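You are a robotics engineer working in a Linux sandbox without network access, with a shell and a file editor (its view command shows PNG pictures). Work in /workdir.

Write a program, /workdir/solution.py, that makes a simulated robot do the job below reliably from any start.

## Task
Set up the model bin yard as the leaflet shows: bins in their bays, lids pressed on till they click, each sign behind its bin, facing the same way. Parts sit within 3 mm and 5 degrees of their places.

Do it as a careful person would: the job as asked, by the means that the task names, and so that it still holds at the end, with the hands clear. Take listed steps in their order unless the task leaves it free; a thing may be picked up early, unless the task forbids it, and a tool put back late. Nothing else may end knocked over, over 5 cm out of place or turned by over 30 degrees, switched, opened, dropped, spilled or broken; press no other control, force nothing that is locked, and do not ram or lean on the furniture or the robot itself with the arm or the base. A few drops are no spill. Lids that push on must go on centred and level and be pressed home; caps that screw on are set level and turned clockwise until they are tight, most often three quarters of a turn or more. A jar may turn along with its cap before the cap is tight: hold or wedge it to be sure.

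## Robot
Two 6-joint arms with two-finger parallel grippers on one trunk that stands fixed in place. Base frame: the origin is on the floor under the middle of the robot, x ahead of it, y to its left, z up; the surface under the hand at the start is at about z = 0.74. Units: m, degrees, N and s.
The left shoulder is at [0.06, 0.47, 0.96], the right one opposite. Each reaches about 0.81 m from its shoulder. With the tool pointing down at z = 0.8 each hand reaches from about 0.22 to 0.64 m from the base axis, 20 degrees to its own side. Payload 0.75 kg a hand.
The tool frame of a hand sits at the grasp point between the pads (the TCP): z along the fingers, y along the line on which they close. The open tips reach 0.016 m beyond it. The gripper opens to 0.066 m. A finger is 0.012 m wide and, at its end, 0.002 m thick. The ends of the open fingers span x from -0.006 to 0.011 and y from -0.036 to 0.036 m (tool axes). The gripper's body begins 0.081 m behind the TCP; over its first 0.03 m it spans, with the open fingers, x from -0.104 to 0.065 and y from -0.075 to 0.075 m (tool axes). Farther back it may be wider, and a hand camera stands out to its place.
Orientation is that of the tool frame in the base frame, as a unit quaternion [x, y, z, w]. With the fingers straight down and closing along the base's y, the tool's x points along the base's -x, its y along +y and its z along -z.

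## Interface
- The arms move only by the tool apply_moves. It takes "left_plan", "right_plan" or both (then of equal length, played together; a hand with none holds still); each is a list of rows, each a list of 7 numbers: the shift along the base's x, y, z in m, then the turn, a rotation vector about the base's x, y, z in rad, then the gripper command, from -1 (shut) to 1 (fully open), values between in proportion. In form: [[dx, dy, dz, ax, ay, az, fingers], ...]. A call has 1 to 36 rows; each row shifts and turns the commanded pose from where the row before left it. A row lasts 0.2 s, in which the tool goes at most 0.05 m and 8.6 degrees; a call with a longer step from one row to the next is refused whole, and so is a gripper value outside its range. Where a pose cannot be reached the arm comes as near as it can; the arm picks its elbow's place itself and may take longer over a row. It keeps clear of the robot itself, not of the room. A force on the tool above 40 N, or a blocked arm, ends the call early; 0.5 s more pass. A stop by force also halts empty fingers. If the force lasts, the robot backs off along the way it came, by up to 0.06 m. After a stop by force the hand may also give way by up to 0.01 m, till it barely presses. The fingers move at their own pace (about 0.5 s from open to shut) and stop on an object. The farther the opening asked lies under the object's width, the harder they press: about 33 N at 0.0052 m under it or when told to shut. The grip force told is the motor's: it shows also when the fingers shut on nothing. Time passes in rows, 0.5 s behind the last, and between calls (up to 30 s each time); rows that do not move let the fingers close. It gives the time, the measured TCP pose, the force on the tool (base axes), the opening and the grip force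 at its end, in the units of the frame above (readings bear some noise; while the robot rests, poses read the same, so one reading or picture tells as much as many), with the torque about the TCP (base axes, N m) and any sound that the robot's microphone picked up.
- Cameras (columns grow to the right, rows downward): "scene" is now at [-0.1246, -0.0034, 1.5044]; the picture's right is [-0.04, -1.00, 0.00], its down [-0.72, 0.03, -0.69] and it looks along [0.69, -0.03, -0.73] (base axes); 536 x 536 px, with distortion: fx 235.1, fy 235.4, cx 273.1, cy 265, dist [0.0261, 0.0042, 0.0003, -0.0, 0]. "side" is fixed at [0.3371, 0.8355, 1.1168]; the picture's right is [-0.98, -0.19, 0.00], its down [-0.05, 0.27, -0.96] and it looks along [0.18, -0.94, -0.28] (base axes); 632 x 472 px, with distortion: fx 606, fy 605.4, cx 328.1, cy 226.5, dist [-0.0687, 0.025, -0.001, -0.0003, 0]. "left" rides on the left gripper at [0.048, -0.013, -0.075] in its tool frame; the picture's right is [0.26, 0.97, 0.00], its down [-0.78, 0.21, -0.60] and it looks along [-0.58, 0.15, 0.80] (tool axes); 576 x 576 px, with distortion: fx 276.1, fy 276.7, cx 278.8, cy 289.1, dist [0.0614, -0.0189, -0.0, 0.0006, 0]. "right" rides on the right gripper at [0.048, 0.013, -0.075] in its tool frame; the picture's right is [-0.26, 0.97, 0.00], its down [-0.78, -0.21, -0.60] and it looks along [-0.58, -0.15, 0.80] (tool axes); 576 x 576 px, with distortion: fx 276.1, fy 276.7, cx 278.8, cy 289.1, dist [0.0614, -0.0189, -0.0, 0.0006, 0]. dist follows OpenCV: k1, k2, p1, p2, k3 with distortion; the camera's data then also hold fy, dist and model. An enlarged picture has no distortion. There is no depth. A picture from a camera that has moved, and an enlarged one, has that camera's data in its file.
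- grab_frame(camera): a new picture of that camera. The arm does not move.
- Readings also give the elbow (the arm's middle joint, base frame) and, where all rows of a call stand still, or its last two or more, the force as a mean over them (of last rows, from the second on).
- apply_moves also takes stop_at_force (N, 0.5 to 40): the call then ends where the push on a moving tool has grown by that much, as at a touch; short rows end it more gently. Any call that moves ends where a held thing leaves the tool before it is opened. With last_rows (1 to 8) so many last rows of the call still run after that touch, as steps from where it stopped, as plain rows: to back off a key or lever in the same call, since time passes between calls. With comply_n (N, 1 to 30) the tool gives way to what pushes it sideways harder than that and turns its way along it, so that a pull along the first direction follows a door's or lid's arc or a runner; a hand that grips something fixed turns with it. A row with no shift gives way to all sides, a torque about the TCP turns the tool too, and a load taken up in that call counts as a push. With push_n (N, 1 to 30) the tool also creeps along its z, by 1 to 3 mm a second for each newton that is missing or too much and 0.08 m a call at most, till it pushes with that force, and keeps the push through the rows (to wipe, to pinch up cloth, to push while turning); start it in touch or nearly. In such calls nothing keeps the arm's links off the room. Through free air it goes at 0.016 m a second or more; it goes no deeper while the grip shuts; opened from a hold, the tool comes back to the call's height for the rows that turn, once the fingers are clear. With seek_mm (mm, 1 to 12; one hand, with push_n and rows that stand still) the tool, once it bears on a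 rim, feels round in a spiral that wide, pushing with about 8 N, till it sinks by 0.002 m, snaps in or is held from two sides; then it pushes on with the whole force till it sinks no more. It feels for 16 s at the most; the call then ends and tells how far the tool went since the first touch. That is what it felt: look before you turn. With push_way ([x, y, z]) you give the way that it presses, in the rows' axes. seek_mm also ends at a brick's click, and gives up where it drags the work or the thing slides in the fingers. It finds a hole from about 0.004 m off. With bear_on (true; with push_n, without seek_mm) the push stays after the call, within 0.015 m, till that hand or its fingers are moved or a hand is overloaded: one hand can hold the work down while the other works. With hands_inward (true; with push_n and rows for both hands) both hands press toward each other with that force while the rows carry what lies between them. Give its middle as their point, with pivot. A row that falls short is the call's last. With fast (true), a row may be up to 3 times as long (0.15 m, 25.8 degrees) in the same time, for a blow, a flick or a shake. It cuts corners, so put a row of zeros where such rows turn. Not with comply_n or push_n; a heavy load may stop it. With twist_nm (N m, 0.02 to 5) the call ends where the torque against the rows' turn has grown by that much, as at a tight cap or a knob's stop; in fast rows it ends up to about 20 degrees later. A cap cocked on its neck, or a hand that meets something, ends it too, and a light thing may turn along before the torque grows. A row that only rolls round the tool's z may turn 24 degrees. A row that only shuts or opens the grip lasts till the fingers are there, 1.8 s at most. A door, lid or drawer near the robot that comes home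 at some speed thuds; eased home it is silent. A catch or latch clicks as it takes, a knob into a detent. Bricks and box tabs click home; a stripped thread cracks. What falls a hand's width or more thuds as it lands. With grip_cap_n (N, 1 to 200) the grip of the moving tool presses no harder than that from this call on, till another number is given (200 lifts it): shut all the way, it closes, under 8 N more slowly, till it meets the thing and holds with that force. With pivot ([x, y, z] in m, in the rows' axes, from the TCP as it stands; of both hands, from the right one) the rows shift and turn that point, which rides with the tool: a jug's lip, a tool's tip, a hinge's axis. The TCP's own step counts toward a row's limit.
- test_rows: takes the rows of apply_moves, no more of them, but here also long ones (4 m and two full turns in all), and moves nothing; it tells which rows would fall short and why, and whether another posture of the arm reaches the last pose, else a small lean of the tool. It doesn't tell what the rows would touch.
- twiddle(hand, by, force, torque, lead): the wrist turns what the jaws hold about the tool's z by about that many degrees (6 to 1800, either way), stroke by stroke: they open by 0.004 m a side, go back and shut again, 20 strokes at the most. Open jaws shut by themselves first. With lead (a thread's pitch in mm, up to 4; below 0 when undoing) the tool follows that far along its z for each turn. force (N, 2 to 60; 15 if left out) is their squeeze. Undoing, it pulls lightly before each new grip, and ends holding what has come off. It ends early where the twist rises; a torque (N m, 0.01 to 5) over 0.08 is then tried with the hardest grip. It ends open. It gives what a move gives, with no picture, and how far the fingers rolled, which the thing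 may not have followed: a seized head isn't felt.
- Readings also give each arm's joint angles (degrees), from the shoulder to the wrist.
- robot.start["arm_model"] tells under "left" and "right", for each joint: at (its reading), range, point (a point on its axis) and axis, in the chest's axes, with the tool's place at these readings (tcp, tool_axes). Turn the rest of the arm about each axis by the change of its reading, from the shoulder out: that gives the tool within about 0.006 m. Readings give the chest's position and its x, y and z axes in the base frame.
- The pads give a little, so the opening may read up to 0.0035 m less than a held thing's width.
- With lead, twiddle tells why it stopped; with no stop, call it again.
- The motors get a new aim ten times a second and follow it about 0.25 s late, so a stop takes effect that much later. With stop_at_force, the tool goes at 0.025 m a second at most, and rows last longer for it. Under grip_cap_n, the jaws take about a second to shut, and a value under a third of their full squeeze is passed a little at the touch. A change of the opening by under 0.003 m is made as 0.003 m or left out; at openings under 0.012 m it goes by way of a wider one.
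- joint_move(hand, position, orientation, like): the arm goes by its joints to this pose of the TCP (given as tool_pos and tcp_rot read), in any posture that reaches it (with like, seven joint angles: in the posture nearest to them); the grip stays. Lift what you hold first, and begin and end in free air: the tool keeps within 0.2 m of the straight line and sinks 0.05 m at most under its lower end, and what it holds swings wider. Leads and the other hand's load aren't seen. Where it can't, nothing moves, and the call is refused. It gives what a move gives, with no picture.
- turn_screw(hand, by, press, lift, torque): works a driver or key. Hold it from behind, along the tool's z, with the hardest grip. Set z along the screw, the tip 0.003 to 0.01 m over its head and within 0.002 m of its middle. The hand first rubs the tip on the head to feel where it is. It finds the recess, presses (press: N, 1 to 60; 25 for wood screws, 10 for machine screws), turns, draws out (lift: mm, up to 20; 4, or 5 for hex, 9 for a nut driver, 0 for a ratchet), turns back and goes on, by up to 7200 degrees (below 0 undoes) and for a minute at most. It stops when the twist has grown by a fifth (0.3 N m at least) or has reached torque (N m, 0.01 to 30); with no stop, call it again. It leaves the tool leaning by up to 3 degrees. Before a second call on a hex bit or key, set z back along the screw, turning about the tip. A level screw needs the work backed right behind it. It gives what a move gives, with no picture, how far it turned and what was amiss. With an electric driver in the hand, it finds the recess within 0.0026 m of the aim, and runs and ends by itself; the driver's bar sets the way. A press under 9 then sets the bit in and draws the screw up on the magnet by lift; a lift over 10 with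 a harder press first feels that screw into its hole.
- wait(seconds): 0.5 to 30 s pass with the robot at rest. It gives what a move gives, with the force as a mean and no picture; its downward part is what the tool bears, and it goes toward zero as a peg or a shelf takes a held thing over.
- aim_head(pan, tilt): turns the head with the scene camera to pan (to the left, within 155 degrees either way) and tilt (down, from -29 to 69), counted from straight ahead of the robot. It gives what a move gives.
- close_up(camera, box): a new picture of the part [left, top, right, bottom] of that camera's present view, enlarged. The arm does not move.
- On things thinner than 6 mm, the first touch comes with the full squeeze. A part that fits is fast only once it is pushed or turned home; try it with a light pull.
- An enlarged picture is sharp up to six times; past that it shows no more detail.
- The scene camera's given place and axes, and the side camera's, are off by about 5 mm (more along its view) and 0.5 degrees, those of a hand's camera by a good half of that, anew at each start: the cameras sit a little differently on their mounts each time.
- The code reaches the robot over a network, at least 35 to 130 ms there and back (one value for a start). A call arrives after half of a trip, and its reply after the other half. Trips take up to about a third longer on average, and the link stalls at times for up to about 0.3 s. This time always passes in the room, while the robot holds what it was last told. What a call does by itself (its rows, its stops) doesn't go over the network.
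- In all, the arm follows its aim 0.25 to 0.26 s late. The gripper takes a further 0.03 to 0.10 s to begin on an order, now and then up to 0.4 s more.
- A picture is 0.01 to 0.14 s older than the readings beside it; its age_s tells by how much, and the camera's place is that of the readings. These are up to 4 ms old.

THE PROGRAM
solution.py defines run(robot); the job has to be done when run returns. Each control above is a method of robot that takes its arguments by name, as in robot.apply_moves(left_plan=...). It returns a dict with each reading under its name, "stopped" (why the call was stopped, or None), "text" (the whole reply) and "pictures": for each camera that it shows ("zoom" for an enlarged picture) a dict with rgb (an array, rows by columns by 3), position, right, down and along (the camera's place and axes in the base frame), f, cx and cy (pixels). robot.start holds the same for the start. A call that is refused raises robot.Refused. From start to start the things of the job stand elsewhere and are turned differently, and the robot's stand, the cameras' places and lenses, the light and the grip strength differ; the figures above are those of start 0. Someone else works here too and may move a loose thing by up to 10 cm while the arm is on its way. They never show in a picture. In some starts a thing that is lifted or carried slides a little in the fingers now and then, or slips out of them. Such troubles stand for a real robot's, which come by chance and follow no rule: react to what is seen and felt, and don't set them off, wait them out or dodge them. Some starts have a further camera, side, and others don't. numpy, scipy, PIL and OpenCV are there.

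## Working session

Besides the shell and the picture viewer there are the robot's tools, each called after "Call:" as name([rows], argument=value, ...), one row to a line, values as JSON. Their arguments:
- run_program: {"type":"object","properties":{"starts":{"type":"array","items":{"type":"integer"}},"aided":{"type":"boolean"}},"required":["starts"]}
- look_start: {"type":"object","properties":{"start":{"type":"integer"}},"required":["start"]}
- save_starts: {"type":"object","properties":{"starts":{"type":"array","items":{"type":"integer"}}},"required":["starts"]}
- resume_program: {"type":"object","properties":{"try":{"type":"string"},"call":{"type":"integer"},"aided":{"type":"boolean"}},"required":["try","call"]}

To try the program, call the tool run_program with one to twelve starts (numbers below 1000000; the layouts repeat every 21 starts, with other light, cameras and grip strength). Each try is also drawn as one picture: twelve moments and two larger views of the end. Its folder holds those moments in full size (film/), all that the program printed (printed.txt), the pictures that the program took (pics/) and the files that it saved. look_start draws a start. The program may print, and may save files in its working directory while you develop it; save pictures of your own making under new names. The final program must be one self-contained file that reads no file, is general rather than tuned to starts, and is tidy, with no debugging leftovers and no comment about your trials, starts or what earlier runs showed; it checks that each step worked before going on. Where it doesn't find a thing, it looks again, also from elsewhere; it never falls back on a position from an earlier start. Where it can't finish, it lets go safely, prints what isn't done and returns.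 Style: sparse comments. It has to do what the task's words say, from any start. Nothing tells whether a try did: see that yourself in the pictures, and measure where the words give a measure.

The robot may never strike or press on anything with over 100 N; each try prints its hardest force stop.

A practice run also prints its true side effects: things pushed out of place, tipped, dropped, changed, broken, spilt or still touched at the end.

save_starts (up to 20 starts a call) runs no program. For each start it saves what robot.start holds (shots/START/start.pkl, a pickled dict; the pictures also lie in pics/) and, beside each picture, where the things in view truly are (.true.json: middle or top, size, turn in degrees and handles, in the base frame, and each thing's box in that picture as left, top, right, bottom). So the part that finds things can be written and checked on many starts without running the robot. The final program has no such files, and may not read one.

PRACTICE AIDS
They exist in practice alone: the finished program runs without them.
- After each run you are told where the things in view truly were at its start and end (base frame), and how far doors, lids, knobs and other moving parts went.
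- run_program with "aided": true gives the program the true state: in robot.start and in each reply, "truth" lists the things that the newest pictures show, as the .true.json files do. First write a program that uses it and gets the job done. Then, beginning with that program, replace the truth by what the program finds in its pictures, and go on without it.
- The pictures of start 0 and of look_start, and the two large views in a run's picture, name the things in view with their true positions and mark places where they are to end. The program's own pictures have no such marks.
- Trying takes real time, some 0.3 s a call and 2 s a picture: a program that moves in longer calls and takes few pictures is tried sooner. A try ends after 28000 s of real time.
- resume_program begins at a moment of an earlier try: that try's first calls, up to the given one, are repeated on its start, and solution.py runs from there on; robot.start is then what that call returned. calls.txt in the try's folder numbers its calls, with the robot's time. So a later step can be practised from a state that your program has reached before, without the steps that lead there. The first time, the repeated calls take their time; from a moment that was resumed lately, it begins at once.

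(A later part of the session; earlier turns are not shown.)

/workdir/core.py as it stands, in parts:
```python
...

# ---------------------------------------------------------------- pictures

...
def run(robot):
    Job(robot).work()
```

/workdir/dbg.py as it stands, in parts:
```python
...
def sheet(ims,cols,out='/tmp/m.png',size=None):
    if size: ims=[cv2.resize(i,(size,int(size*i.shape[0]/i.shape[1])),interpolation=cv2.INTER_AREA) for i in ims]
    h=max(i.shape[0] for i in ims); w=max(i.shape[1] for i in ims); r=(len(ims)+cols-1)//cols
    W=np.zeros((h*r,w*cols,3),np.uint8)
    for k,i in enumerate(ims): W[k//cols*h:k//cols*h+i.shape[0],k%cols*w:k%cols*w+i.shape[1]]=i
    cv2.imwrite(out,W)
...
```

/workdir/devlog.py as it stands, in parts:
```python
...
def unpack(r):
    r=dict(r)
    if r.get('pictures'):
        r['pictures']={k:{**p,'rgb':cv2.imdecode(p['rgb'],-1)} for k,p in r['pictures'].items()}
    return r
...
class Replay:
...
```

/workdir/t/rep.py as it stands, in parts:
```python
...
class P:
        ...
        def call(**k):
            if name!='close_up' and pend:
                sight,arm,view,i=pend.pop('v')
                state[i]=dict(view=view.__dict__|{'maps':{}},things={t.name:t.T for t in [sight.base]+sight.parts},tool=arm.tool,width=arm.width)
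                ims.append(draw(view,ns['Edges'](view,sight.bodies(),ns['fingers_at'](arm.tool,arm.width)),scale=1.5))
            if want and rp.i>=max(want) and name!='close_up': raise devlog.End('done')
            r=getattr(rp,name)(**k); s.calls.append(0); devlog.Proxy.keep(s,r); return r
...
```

```bash
cd /workdir; cat > t/pics.py <<'E'
"""pics.py run:call[:x0,y0,x1,y1] ...: raw logged pictures"""
import sys,devlog,cv2,numpy as np
from dbg import sheet
ims=[];cache={}
for a in sys.argv[1:]:
    run,i,*c=a.split(':'); rp=cache.setdefault(run,None) or devlog.Replay(run); cache[run]=rp; i=int(i)%len(rp.calls)
    while not rp.calls[i][2].get('pictures'): i-=1
    im=next(iter(devlog.unpack(rp.calls[i][2])['pictures'].values()))['rgb'][...,::-1]
    if c: x0,y0,x1,y1=map(int,c[0].split(',')); im=im[y0:y1,x0:x1]
    im=cv2.resize(np.clip(im*(225/np.percentile(im,95)),0,255).astype(np.uint8),(520,520)); cv2.putText(im,f'{run[4:]}:{i}',(4,18),0,.6,(255,0,255),2); ims.append(im)
sheet(ims,min(3,len(ims)))
E
for r in 17 18 21 23; do echo == $r; grep -E 'DROP|TAKE.*False|LEFT|TROUBLE|grip \w+ lid|  !.*force' runs/021_start$r/trace.txt | cut -c1-130 | awk '!/TROUBLE/||!s[$4$5$6$7$8]++' | head -24; done; for r in 17 18 21 23; do grep close_up runs/021_start$r/calls.txt | tail -1; done
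```

```text
== 17
[69 115s] DROP green bin 3 15 [0.523 0.218 0.845]
[70 116s] TROUBLE the green bin was dropped on purpose
[220 318s] grip red lid 0.011 [ 0.7  0.4  0.3  0.2 -0.3  0.2]
[240 340s] grip blue lid 0.011 [-1.1  1.6  0.   0.7  0.1  0.5]
[243 346s] DROP blue lid 17 20 [ 0.342 -0.041  0.878]
[244 346s] TROUBLE the blue lid was dropped on purpose
[260 385s]    ! ['stopped in row 1 (right hand): the force on the tool passed its limit at 41 N (the readings are from after the s
[262 387s] grip green lid 0.0 [-14.9  -0.6 -27.8  -1.    3.6   0.2]
[264 389s] TROUBLE the fingers missed the green lid
[281 415s]    ! ['stopped in row 1 (right hand): the force on the tool passed its limit at 40 N (the readings are from after the s
[282 416s] grip green lid 0.0 [-13.8   0.1 -26.9  -0.8   3.4   0.2]
[300 447s]    ! ['stopped in row 1 (right hand): the force on the tool passed its limit at 40 N (the readings are from after the s
[302 449s] grip green lid 0.0 [-13.4  -0.5 -26.7  -0.8   3.5  -0.1]
[324 478s]    ! ['stopped in row 1 (right hand): the force on the tool passed its limit at 40 N (the readings are from after the s
[325 479s] grip green lid 0.0 [ -9.5 -11.5 -25.2  -1.    3.2  -0.9]
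[345 511s] grip green lid 0.029 [-0.3  1.4 -0.3 -0.1 -0.1  0.3]
[364 538s]    ! ['stopped in row 1 (right hand): the force on the tool passed its limit at 40 N (the readings are from after the s
[366 540s] grip yellow lid 0.0 [-12.9  -0.4 -25.2  -0.5   3.5   0.2]
[368 542s] TROUBLE the fingers missed the yellow lid
[384 564s]    ! ['stopped in row 1 (right hand): the force on the tool passed its limit at 40 N (the readings are from after the s
[386 565s] grip yellow lid 0.0 [-13.5   0.9 -25.7  -0.1   3.6   0.2]
[404 594s] grip yellow lid 0.0289 [-1.8 -0.2 -0.4 -0.2  0.4  0.2]
[420 617s] TAKE blue lid False -inf [-0.091 -0.5   -0.861] 0.029
[426 652s] TAKE blue lid False -inf [ 0.101  0.259 -0.961] 0.029
== 18
[166 243s] DROP yellow bin 11 13 [0.326 0.209 0.805]
[167 244s] TROUBLE the yellow bin was dropped on purpose
[176 258s] TAKE yellow bin False -inf [-0.     0.643 -0.766] 0.047
[178 292s] TAKE yellow bin False -inf [ 0.114  0.574 -0.811] 0.047
[180 329s] TROUBLE the yellow bin is not where it was
[189 340s] TAKE yellow bin False -inf [-0.     0.643 -0.766] 0.047
[191 375s] TROUBLE the yellow bin cannot be taken
[201 419s] TAKE yellow bin False -inf [-0.     0.643 -0.766] 0.047
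[213 470s] TAKE yellow bin False -inf [-0.049  0.707 -0.705] 0.047
[224 514s] TAKE yellow bin False -inf [-0.049  0.707 -0.705] 0.047
[236 566s] TAKE yellow bin False -inf [-0.     0.574 -0.819] 0.047
[238 600s] TAKE yellow bin False -inf [ 0.138  0.866 -0.481] 0.047
[250 650s] TAKE yellow bin False -inf [-0.     0.574 -0.819] 0.047
[262 701s] TAKE yellow bin False -inf [-0.053  0.643 -0.764] 0.047
[273 745s] TAKE yellow bin False -inf [-0.049  0.707 -0.705] 0.047
[285 797s] TAKE yellow bin False -inf [-0.098  0.707 -0.7  ] 0.047
[296 842s] TAKE yellow bin False -inf [-0.     0.5   -0.866] 0.047
[308 894s] TAKE yellow bin False -inf [ 0.     0.574 -0.819] 0.047
[319 938s] TAKE yellow bin False -inf [-0.043  0.788 -0.614] 0.047
== 21
[137 189s] DROP red bin 10 26 [0.509 0.175 0.889]
[138 190s] TROUBLE the red bin was dropped on purpose
[169 244s] TAKE red bin False -inf [0.195 0.707 0.68 ] 0.047
[172 281s] TROUBLE the red bin cannot be taken
== 23
[82 125s] DROP blue bin 4 19 [0.612 0.429 0.883]
[83 126s] TROUBLE the blue bin was dropped on purpose
[221 299s] grip blue lid 0.0108 [ 0.3  0.7  0.2 -0.3  0.3  0.2]
[245 326s] grip red lid 0.0108 [-0.6  0.2 -0.1  0.1  0.1 -0.3]
[278 369s] grip green lid 0.0288 [-1.7  0.5  0.1 -0.1  0.1 -0.1]
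[302 395s] grip yellow lid 0.0288 [-1.4  0.6  0.3  0.2  0.2  0.3]
[305 399s] DROP yellow lid 8 13 [ 0.447 -0.157  0.85 ]
[306 400s] TROUBLE the yellow lid was dropped on purpose
[318 429s] TAKE yellow lid False -inf [-0.707  0.    -0.707] 0.053
[332 464s] grip yellow lid 0.052 [-0.   0.3  0.4  0.1  0.1  0.4]
[339 477s] TROUBLE the base is not where it was
[355 524s] LEFT yellow lid err[-117.3   52.7   65. ] yaw -10.8 tilt 11.6/5
[357 528s] TROUBLE the yellow bin cannot be taken
[364 565s] TAKE yellow bin False -inf [-0.06   0.5   -0.864] 0.047
[366 600s] TAKE yellow bin False -inf [-0.128  0.788 -0.602] 0.047
[380 646s] LEFT yellow bin err[ 4.9  0.5 -1.8] yaw -178.6 tilt 85.3/86
[380 646s] TAKE yellow bin False -inf [ 0.     0.643 -0.766] 0.047
[395 696s] LEFT yellow bin err[ 4.4 10.7  0.2] yaw 179.0 tilt 0.1/0
[395 696s] TAKE yellow bin False -inf [ 0.     0.174 -0.985] 0.047
[398 728s] TAKE yellow bin False -inf [ 0.     0.174 -0.985] 0.047
[417 781s] LEFT yellow bin err[5.6 0.8 0.4] yaw 1.0 tilt 0.3/0
[417 781s] TAKE yellow bin False -inf [ 0.     0.174 -0.985] 0.047
[435 827s] LEFT yellow bin err[5.3 0.6 0.4] yaw 1.1 tilt 0.6/0
[435 827s] TAKE yellow bin False -inf [ 0.     0.174 -0.985] 0.047
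483 895.9 s close_up
317 935.1 s close_up
278 741.6 s close_up
1162 2753.7 s close_up
```

```bash
cd /workdir && ls && wc -l src/*.py && cat build.py && cat solution.py && cat devlog.py && cat hook.py
```

```text
__pycache__
build.py
cal.py
core.py
dbg.py
devlog.py
explib.py
frload.py
hook.py
kin.py
mont.py
pics
py
runs
shots
solution.py
src
start0
t
truthlib.py
   98 src/a_geom.py
  267 src/b_vision.py
   96 src/c_fit.py
  140 src/d_parts.py
  189 src/e_arm.py
  115 src/f_find.py
  236 src/g_sight.py
  250 src/h_plan.py
  398 src/i_job.py
 1789 total
import glob,sys
src=''.join(open(f).read() for f in sorted(glob.glob('/workdir/src/*.py')))
open('/workdir/core.py','w').write(src)
import sys,os; sys.path.insert(0,'/workdir')
import devlog
def run(robot):
    devlog.launch(robot,extra=open('/workdir/hook.py').read() if os.path.exists('/workdir/hook.py') else '')
import pickle, glob, sys, cv2, numpy as np, time
def pack(r):
    r=dict(r)
    if r.get('pictures'):
        r['pictures']={k:{**p,'rgb':cv2.imencode('.png',np.asarray(p['rgb']))[1]} for k,p in r['pictures'].items()}
    return r
def unpack(r):
    r=dict(r)
    if r.get('pictures'):
        r['pictures']={k:{**p,'rgb':cv2.imdecode(p['rgb'],-1)} for k,p in r['pictures'].items()}
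    return r
class Proxy:
    def __init__(s,robot):
        s.r=robot; s.start=robot.start; s.Refused=robot.Refused; s.calls=[('start',{},pack(robot.start))]
        s.truth={}; s.keep(robot.start); s.t=0
    def keep(s,r):
        t=r.get('truth')
        if t:
            for x in (t['things'] if isinstance(t,dict) else t): s.truth[x['name']]=dict(x,call=len(s.calls)-1)
        s.t=r.get('t',getattr(s,'t',0))
    def __getattr__(s,name):
        def call(**k):
            try: r=getattr(s.r,name)(**k)
            except s.Refused as e:
                s.calls.append((name,k,{'refused':str(e)})); raise
            p=pack(r)
            if name not in('grab_frame','close_up'): p.pop('pictures',None)
            s.calls.append((name,k,p)); s.keep(r); return r
        return call
    def save(s): pickle.dump(s.calls,open('calls.pkl','wb'))
class End(BaseException): pass
class Replay:
    class Refused(Exception): pass
    def __init__(s,run):
        s.dir=glob.glob(f'/workdir/runs/{run}*')[0]
        s.calls=pickle.load(open(s.dir+'/calls.pkl','rb')); s.start=unpack(s.calls[0][2]); s.i=0
    def __getattr__(s,name):
        def call(**k):
            s.i+=1
            if s.i>=len(s.calls): raise End('log ends')
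            n,kk,r=s.calls[s.i]
            if n!=name: raise End(f'call {s.i}: {name} but log has {n}')
            if 'refused' in r: raise s.Refused(r['refused'])
            return unpack(r)
        return call
def launch(robot,entry='run',extra=''):
    src=''.join(open(f).read() for f in sorted(glob.glob('/workdir/src/*.py')))+extra
    open('core_used.py','w').write(src)
    p=Proxy(robot); f=open('trace.txt','w')
    def trace(*a): print(f'[{len(p.calls)-1} {p.t:.0f}s]',*a,file=f,flush=True)
    ns={'__name__':'core','trace':trace}
    exec(compile(src,'core_used.py','exec'),ns)
    ns['trace']=trace; ns['miss']=lambda th: miss(p,th,ns); ns['PROXY']=p
    np.set_printoptions(precision=3,suppress=True,linewidth=200)
    try: ns[entry](p)
    except Exception:
        import traceback; trace('CRASH',traceback.format_exc()[-900:]); print('CRASH, see trace')
    finally: p.save(); trace('cpu',round(time.process_time()))

COL=('blue','yellow','red','green')
NAMES={'base':'bin yard base',**{f'{c} bin':f'{c} model bin' for c in COL},**{f'{c} lid':f'{c} bin lid' for c in COL},
 'blue sign':'apple core sign','yellow sign':'cracked cup sign','red sign':'light bulb sign','green sign':'bottle sign'}
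def miss(p,th,ns):
    tr=p.truth.get(NAMES[th.name])
    if tr is None or th.T is None: return ''
    c=ns['at'](th.T,(th.shape.V.min(0)+th.shape.V.max(0))/2); y=(np.degrees(ns['yaw_of'](th.T))-tr['yaw']+180)%360-180
    if th.kind=='lid': y=(y+90)%180-90
    return f"err{((c-tr['centre'])*1e3).round(1)} yaw {y:.1f} tilt {np.degrees(ns['lean_of'](th.T)):.1f}/{tr['tilt']}"+('' if tr['call']>=len(p.calls)-3 else ' (old)')

import random as _random
_fly = Job.fly
def _dropping_fly(self, arm, goal):
    import sys
    if not hasattr(self, 'rng'):
        self.rng = _random.Random(str(self.robot.start['left_tool_pos']))
        self.doomed = {(k, self.rng.choice(list(COLUMNS))) for k in DROP_KINDS for _ in range(DROPS)}
    part = arm.held
    if part and (part.kind, part.colour) in self.doomed and sys._getframe(1).f_code.co_name == 'put':
        self.doomed.remove((part.kind, part.colour))
        P = pick_flight(arm, goal, self.sight.points(part))
        k = max(1, int(len(P) * self.rng.uniform(0, 1.05)))
        arm.follow(P[:k])
        trace('DROP', part.name, k, len(P), at(arm.tool @ arm.in_hand, [0, 0, 0]))
        w = arm.width
        arm.held = None
        arm.grip(min(OPEN, w + 0.012))
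        part.T = arm.tool @ arm.in_hand
        raise Trouble(f'the {part.name} was dropped on purpose')
    return _fly(self, arm, goal)
Job.fly = _dropping_fly
DROP_KINDS, DROPS = ('bin', 'lid', 'sign'), 1
```

```bash
cd /workdir && cat src/a_geom.py src/b_vision.py src/c_fit.py
```

```text
"""Sets up the model bin yard: bins into their bays, lids pressed on, signs behind them."""
import itertools

import cv2
import numpy as np
from scipy.sparse import coo_matrix
from scipy.sparse.csgraph import dijkstra
from scipy.spatial import ConvexHull
from scipy.spatial.transform import Rotation

MM = 0.001
DEG = np.pi / 180
UP = np.array([0.0, 0.0, 1.0])
UNITS = np.array([MM] * 3 + [DEG] * 3)


# ---------------------------------------------------------------- poses

def turn(vector):
    return cv2.Rodrigues(np.asarray(vector, float))[0]


def turn_of(R):
    return Rotation.from_matrix(R).as_rotvec()


def rx(a):
    return turn([a, 0, 0])


def ry(a):
    return turn([0, a, 0])


def rz(a):
    return turn([0, 0, a])


def pose(p=(0, 0, 0), R=None):
    T = np.eye(4)
    T[:3, 3] = p
    if R is not None:
        T[:3, :3] = R
    return T


def flat(x, y, z, yaw):
    return pose((x, y, z), rz(yaw))


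def inv(T):
    return np.linalg.inv(T)


def at(T, P):
    return np.asarray(P, float) @ T[:3, :3].T + T[:3, 3]


def shifted(T, d):
    return pose(T[:3, 3] + d, T[:3, :3])


def moved(T, step):
    return pose(T[:3, 3] + step[:3], turn(step[3:]) @ T[:3, :3])


def gap(A, B):
    """Shift and turn that take pose A to pose B."""
    return np.r_[B[:3, 3] - A[:3, 3], turn_of(B[:3, :3] @ A[:3, :3].T)]


def yaw_of(T):
    return np.arctan2(T[1, 0] - T[0, 1], T[0, 0] + T[1, 1])


def lean_of(T):
    return np.arccos(np.clip(T[2, 2], -1, 1))


def wrap(a):
    return (a + np.pi) % (2 * np.pi) - np.pi


def norm(v):
    return float(np.linalg.norm(v))


def top(options):
    """The option with the highest first entry."""
    return max(options, key=lambda option: option[0])


def trace(*words):
    print(*words)


def miss(thing):
    return ''


# ---------------------------------------------------------------- pictures

TABLE, BOARD = 0.74, 0.748
# corners of the stretch of table that is searched, and of its white middle
FIELD = np.array([[0.15, -0.68], [0.95, 0.68]])
WHITE_TOP = np.array([[0.25, -0.55], [0.7, 0.33]])
# hue range in degrees and least saturation
TINTS = {'red': (-14, 11, 0.55), 'yellow': (39, 60, 0.64), 'green': (80, 155, 0.45),
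         'blue': (212, 245, 0.45), 'brown': (11, 27, 0.42)}


def ramp(x, middle, width):
    return np.clip((x - middle) / width + 0.5, 0, 1)


def within(P, corners):
    return ((P[..., :2] > corners[0]) & (P[..., :2] < corners[1])).all(-1)


class View:
    """A white-balanced, undistorted picture with its camera."""

    def __init__(self, picture, cast=None):
        self.f = np.array([picture['f'], picture.get('fy', picture['f'])], float)
        self.c = np.array([picture['cx'], picture['cy']], float) - 0.5
        axes = np.array([picture['right'], picture['down'], picture['along']], float).T
        self.T = pose(picture['position'], Rotation.from_matrix(axes).as_matrix())
        rgb = np.asarray(picture['rgb'], np.float32)[..., :3]
        self.size = np.array(rgb.shape[1::-1])
        if np.any(picture.get('dist', 0)):
            K = np.array([[self.f[0], 0, self.c[0]], [0, self.f[1], self.c[1]], [0, 0, 1]])
            maps = cv2.initUndistortRectifyMap(K, np.array(picture['dist'], float), None, K,
                                               tuple(map(int, self.size)), cv2.CV_32FC1)
            rgb = cv2.remap(rgb, *maps, cv2.INTER_LINEAR, borderMode=cv2.BORDER_REPLICATE)
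        self.raw = rgb
        smooth = cv2.GaussianBlur(rgb, (0, 0), 1.0)
        self.cast = self.colour_cast(smooth, cast)
        self.rgb = cv2.GaussianBlur(rgb, (0, 0), 0.6) / self.cast
        self.hsv = cv2.cvtColor(smooth / self.cast, cv2.COLOR_RGB2HSV)
        self.white = max(60.0, float(np.percentile(self.hsv[::4, ::4, 2], 90)))
        self.maps = {}

    def colour_cast(self, rgb, before):
        """The colour of the white table top, or the cast known before if little of it shows."""
        uv = np.stack(np.meshgrid(*(np.arange(0, n, 3) for n in self.size)), -1)
        px = rgb[::3, ::3][within(self.on_level(uv, TABLE), WHITE_TOP)]
        cast = np.ones(3, np.float32) if before is None else before
        for leeway in (0.27, 0.1):
            high, low = (px / cast).max(1), (px / cast).min(1)
            grey = px[(high > 60) & (px.max(1) < 248) & (high - low < leeway * high)]
            if len(grey) < (300 if before is None else 3000):
                return cast if before is None else before
            cast = np.median(grey / grey.mean(1, keepdims=True), 0)
        return cast

    def tint(self, kind):
        """How much each pixel looks like that kind of surface, from 0 to 1."""
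        if kind not in self.maps:
            h, s, v = cv2.split(self.hsv)
            if kind in TINTS:
                low, high, least = TINTS[kind]
                off = np.abs((h - (low + high) / 2 + 180) % 360 - 180)
                m = ramp(-off, (low - high) / 2, 4) * ramp(s, least, 0.16) * ramp(s * v, 0.13 * self.white, 10)
            elif kind == 'pale':
                m = ramp(-s, -0.25, 0.15) * ramp(v, 0.5 * self.white, 0.25 * self.white)
            else:
                m = ramp(-v, -0.25 * self.white, 0.12 * self.white)
            self.maps[kind] = m.astype(np.float32)
        return self.maps[kind]

    def project(self, P):
        Q = (np.asarray(P) - self.T[:3, 3]) @ self.T[:3, :3]
        return self.c + self.f * Q[..., :2] / np.maximum(Q[..., 2:], 1e-4), Q[..., 2]

    def ray(self, uv):
        d = (np.asarray(uv, float) - self.c) / self.f
        return np.concatenate([d, np.ones(d.shape[:-1] + (1,))], -1) @ self.T[:3, :3].T

    def on_level(self, uv, z):
        d = self.ray(uv)
        return self.T[:3, 3] + d * ((z - self.T[2, 3]) / np.minimum(d[..., 2:], -1e-6))

    def inside(self, uv, margin=0):
        return ((uv > margin) & (uv < self.size - 1 - margin)).all(-1)


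def read(image, uv):
    uv = np.asarray(uv, np.float32)
    return cv2.remap(image, uv[..., 0], uv[..., 1], cv2.INTER_LINEAR, borderMode=cv2.BORDER_REPLICATE)


# ---------------------------------------------------------------- shapes

def ring(w, d, z, r=0.0, x=0.0, y=0.0):
    """Counter-clockwise outline of a level rectangle with rounded corners."""
    points = []
    for k, (sx, sy) in enumerate(((1, 1), (-1, 1), (-1, -1), (1, -1))):
        for a in (k + np.linspace(0, 1, 4 if r else 1)) * np.pi / 2:
            points.append((x + sx * (w / 2 - r) + r * np.cos(a), y + sy * (d / 2 - r) + r * np.sin(a), z))
    return np.array(points)


def block(w, d, z0, z1, r=0.0, x=0.0, y=0.0):
    """A box whose edges are all rounded by r."""
    if not r:
        return np.vstack([ring(w, d, z, 0, x, y) for z in (z0, z1)])
    rings = []
    for a in (0, 0.7, np.pi / 2):
        cut, rise = r * (1 - np.cos(a)), r * (1 - np.sin(a))
        rings += [ring(w - 2 * cut, d - 2 * cut, z, r - cut + 1e-6, x, y) for z in (z0 + rise, z1 - rise)]
    return np.vstack(rings)


class Shape:
    """Convex solids and the outlines drawn on them, given in mm."""

    def __init__(self):
        self.V = np.zeros((0, 3))
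        self.solids = []
        self.lines = []

    def _add(self, points):
        first = len(self.V)
        self.V = np.vstack([self.V, np.asarray(points, float) * MM])
        return np.arange(first, len(self.V))

    def solid(self, points, kind=None):
        ids = self._add(points)
        planes = ConvexHull(self.V[ids]).equations
        planes = planes[np.unique(planes.round(5), axis=0, return_index=True)[1]]
        self.solids.append((ids, planes, kind))

    def outline(self, points, kind, sides=None):
        """Counter-clockwise as seen from outside; kind tells what lies within."""
        ids = self._add(points)
        P = self.V[ids]
        normal = np.cross(P, np.roll(P, -1, 0)).sum(0)
        for k in range(len(ids)) if sides is None else sides:
            self.lines.append((ids[k], ids[(k + 1) % len(ids)], kind, normal / norm(normal)))

    def skin(self, spacing=7 * MM):
        """Points all over the solids' surfaces."""
        points = []
        for ids, _, _ in self.solids:
            for a, b, c in self.V[ids][ConvexHull(self.V[ids]).simplices]:
                n = int(max(norm(b - a), norm(c - a), norm(c - b)) / spacing) + 1
                i, j = np.triu_indices(n + 1)
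                points.append(a + np.outer(i, b - a) / n + np.outer(j - i, c - a) / n)
        points = np.vstack(points)
        return points[np.unique(np.round(points / (0.6 * spacing)), axis=0, return_index=True)[1]]

    def distance(self, P):
        """About how far the nearest of the points is."""
        low, high = self.V.min(0) - 0.04, self.V.max(0) + 0.04
        P = P[((P > low) & (P < high)).all(1)]
        if not len(P):
            return 0.04
        return min((P @ planes[:, :3].T + planes[:, 3]).max(1).min() for _, planes, _ in self.solids)


def hidden(eye, P, bodies, behind=None):
    """Which points are covered, seen from the eye; or lie before a solid of the kind 'behind'."""
    covered = np.zeros(len(P), bool)
    for shape, T in bodies:
        origin = at(inv(T), eye)
        rays = (P - eye) @ T[:3, :3]
        length = np.linalg.norm(rays, axis=1)
        for ids, planes, kind in shape.solids:
            middle = shape.V[ids].mean(0)
            radius = np.linalg.norm(shape.V[ids] - middle, axis=1).max()
            near = np.flatnonzero(np.linalg.norm(np.cross(rays, middle - origin), axis=1) < radius * length)
            if not len(near):
                continue
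            slope = rays[near] @ planes[:, :3].T
            t = -(planes[:, :3] @ origin + planes[:, 3]) / np.where(np.abs(slope) < 1e-12, 1e-12, slope)
            enter = np.where(slope < 0, t, 0).max(1)
            leave = np.where(slope >= 0, t, 9).min(1)
            limit = 1 - 1.2 * MM / length[near]
            if behind is not None and kind in TINTS:
                limit = np.where(behind[near] == kind, 9, limit)
            covered[near] |= (enter < leave) & (enter < limit)
    return covered


class Edges:
    """Visible points on the edges of some bodies, with their outward normals in the picture."""

    def __init__(self, view, bodies, others=(), spacing=5.0):
        eye = view.T[:3, 3]
        rows = []
        for number, (shape, T) in enumerate(bodies):
            W = at(T, shape.V)
            uv, depth = view.project(W)
            sight = at(inv(T), eye)
            lines = [(a, b, kind, 0) for a, b, kind, normal in shape.lines
                     if normal @ (sight - shape.V[a]) > 0.12 * norm(sight - shape.V[a])]
            for ids, _, kind in shape.solids:
                if kind and depth[ids].min() > 0.01:
                    hull = ids[cv2.convexHull(uv[ids].astype(np.float32), clockwise=True, returnPoints=False)[:, 0]]
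                    lines += [(a, b, kind, 1) for a, b in zip(hull, np.roll(hull, -1))]
            for a, b, kind, rim in lines:
                near = max(0.04, (depth[a] + depth[b]) / 2)
                span = norm(uv[a] - uv[b]) if min(depth[a], depth[b]) > 0.03 else norm(W[a] - W[b]) * view.f[0] / near
                if span > 0.8 * spacing:
                    n = int(min(span / spacing, 90)) or 1
                    rows += [(number, a, b, t, kind, rim, W[a], W[b]) for t in (np.arange(n) + 0.5) / n]
        self.count = 0
        if not rows:
            return
        body, a, b, t, kind, rim, A, B = map(np.array, zip(*rows))
        P = A + (B - A) * t[:, None]
        uv, depth = view.project(P)
        along = view.project(P + (B - A) * 1e-3)[0] - uv
        along /= np.linalg.norm(along, axis=1, keepdims=True) + 1e-12
        out = along[:, ::-1] * [-1, 1]
        keep = np.flatnonzero((depth > 0.02) & view.inside(uv, 6))
        everything = list(bodies) + list(others)
        beside = eye + view.ray(uv[keep] + 2.5 * out[keep]) * depth[keep, None]
        clear = ~hidden(eye, P[keep], everything)
        clear &= ~(hidden(eye, beside, everything, kind[keep]) & (rim[keep] > 0))
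        keep = keep[clear]
        self.count = len(keep)
        self.body, self.a, self.b, self.t, self.kind = body[keep], a[keep], b[keep], t[keep], kind[keep]
        self.P, self.uv, self.out, self.depth = P[keep], uv[keep], out[keep], depth[keep]

    def evidence(self, view, reach):
        """For each point, how like its edge the picture is at each offset along the normal."""
        steps = np.arange(-reach - 5, reach + 6)
        uv = self.uv[:, None] + steps[None, :, None] * self.out[:, None]
        side = self.out[:, None, ::-1] * [1.3, -1.3]
        rgb = (read(view.rgb, uv) + read(view.rgb, uv + side) + read(view.rgb, uv - side)) / 3
        slope = np.gradient(rgb, axis=1)
        level = rgb.max(2) + 0.2 * view.white
        strength = np.linalg.norm(slope, axis=2) / np.sqrt(3)
        brighter = slope.mean(2)
        gate = np.ones_like(strength)
        for kind in set(self.kind):
            k = self.kind == kind
            if kind in ('dark', 'black'):
                strength[k] = np.maximum(brighter[k], 0)
            elif kind == 'light':
                strength[k] = np.maximum(-brighter[k], 0)
            if kind in TINTS or kind in ('pale', 'black'):
                m = read(view.tint(kind), uv[k])
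                inner = np.maximum(np.roll(m, 2, 1), np.roll(m, 4, 1))
                beyond = np.minimum(np.roll(m, -2, 1), np.roll(m, -4, 1))
                gate[k] = inner if kind == 'pale' else np.clip(1.5 * (inner - beyond), 0.25 * inner, 1)
        gate *= view.inside(uv, 2)
        peak = (strength >= np.roll(strength, 1, 1)) & (strength > np.roll(strength, -1, 1))
        before, after = np.roll(strength, 1, 1), np.roll(strength, -1, 1)
        place = steps + 0.5 * (before - after) / np.minimum(before + after - 2 * strength, -1e-6)
        score = np.minimum(strength / level / 0.06, 1) ** 2 * gate * peak * (0.7 + 0.3 * np.tanh(5 * strength / level))
        return place[:, 5:-5], score[:, 5:-5]

    def match(self, view, reach):
        place, score = self.evidence(view, int(np.ceil(reach)))
        best = (score * np.exp(-(place / reach) ** 2)).argmax(1)
        rows = np.arange(self.count)
        return place[rows, best], np.where(score[rows, best] > 0.08, score[rows, best], 0)

    def slopes(self, view, centre):
        """Change of each offset with a shift of the bodies and a turn about the centre."""
        a = self.out * view.f / self.depth[:, None]
        g = np.c_[a, -(a * (self.uv - view.c) / view.f).sum(1)] @ view.T[:3, :3].T
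        return np.c_[g, np.cross(self.P - centre, g)]


# ---------------------------------------------------------------- fitting shapes to pictures

class Fit:
    """The rigid move D that lays some bodies on a picture, and how well they then lie on it."""

    def __init__(self, D, centre, share=0.0, count=0, information=None):
        self.D, self.share, self.count, self.information = D, share, count, information
        self.step = np.r_[at(D, centre) - centre, turn_of(D[:3, :3])]

    def good(self, share=0.55, count=25):
        return self.share >= share and self.count >= count


def about(centre, step):
    R = turn(step[3:])
    return pose(centre + step[:3] - R @ centre, R)


def spread(shift, rise, lean, yaw):
    """Covariance of a pose from its uncertainties in mm and degrees."""
    return np.diag(np.square([shift * MM, shift * MM, rise * MM, lean * DEG, lean * DEG, yaw * DEG]))


def refine(view, bodies, centre, prior, others=(), start=None, reaches=(8, 5, 3, 2)):
    """Pulls the edges of the bodies onto those in the picture."""
    D = np.eye(4) if start is None else start
    stiffness = np.linalg.inv(prior)
    fit = Fit(D, centre)
    for reach in reaches:
        here = at(D, centre)
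        edges = Edges(view, [(shape, D @ T) for shape, T in bodies], others)
        if edges.count < 8:
            return Fit(D, centre)
        offset, trust = edges.match(view, reach)
        _, which, many = np.unique(np.c_[edges.body, edges.a, edges.b], axis=0, return_inverse=True, return_counts=True)
        # points on one edge err together
        trust = trust / (0.25 + 0.04 * many[which.ravel()])
        J, step = edges.slopes(view, here), np.zeros(6)
        for width in np.geomspace(reach, max(0.7, reach / 4), 6):
            w = trust / (1 + ((offset - J @ step) / width) ** 2) ** 2
            information = J.T @ (J * w[:, None])
            step = np.linalg.solve(information + stiffness, J.T @ (w * offset) - stiffness @ fit.step)
        D = about(here, step) @ D
        hit = (np.abs(offset - J @ step) < np.maximum(1.2, 0.5 * MM * view.f[0] / edges.depth)) & (trust > 0)
        fit = Fit(D, centre, float(hit.mean()), int(hit.sum()), information)
    return fit


def slide(view, bodies, centre, reach, others):
    """Rough matches by colour, from sliding the outlines over the picture."""
    eye = view.T[:3, 3]
    edges = Edges(view, bodies, others, spacing=8)
    if edges.count < 8:
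        return []
    kinds = np.where(edges.kind == 'light', 'pale', edges.kind)
    use = np.flatnonzero([kind in TINTS or kind in ('pale', 'black') for kind in kinds])
    if len(use) < 6:
        return []
    use = use[np.linspace(0, len(use) - 1, min(len(use), 140)).astype(int)]
    stride = max(2.0, reach / 14)
    grid = np.arange(-reach, reach + 0.1, stride)
    shifts = np.array(list(itertools.product(grid, grid)))
    sight = (centre - eye) / norm(centre - eye)
    middle = view.project(centre)[0]
    turns = np.array([turn(np.cross(sight, ray / norm(ray))) for ray in view.ray(middle + shifts)])
    found = []
    for roll, far in itertools.product((-4 * DEG, 0, 4 * DEG), (0.94, 1, 1.06)):
        D = about(centre, np.r_[(far - 1) * (centre - eye), roll * sight])
        uv = view.project(eye + np.einsum('sij,pj->spi', turns, at(D, edges.P[use]) - eye))[0]
        score = np.zeros(len(shifts))
        for kind in set(kinds[use]):
            k = kinds[use] == kind
            out = edges.out[use][k] * (1 + stride)
            score += (read(view.tint(kind), uv[:, k] - out) - read(view.tint(kind), uv[:, k] + out)).sum(1)
        score *= 1 - 0.15 * (shifts ** 2).sum(1) / reach ** 2
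        for i in np.argsort(-score)[:12]:
            found.append((score[i] / len(use), shifts[i], pose(eye - turns[i] @ eye, turns[i]) @ D))
    best = []
    for item in sorted(found, key=lambda item: -item[0]):
        if len(best) < 3 and all(norm(item[1] - other[1]) > 2.5 * stride for other in best):
            best.append(item)
    return [D for _, _, D in best]


def locate(view, bodies, centre, prior, others, reach, enough):
    """Like refine, but from a guess that may be off by so many pixels."""
    fits = [refine(view, bodies, centre, prior, others)]
    if reach > 20 or not fits[0].good(enough):
        middle = np.mean([at(T, shape.V).mean(0) for shape, T in bodies], 0)
        if not view.inside(view.project(middle)[0], 60):
            middle = centre
        starts = [None] + slide(view, bodies, middle, max(reach, 16), others)
        fits += [refine(view, bodies, centre, prior, others, D, (12, 8, 5, 3, 2)) for D in starts]
    return max(fits, key=lambda fit: fit.count * fit.share)
```

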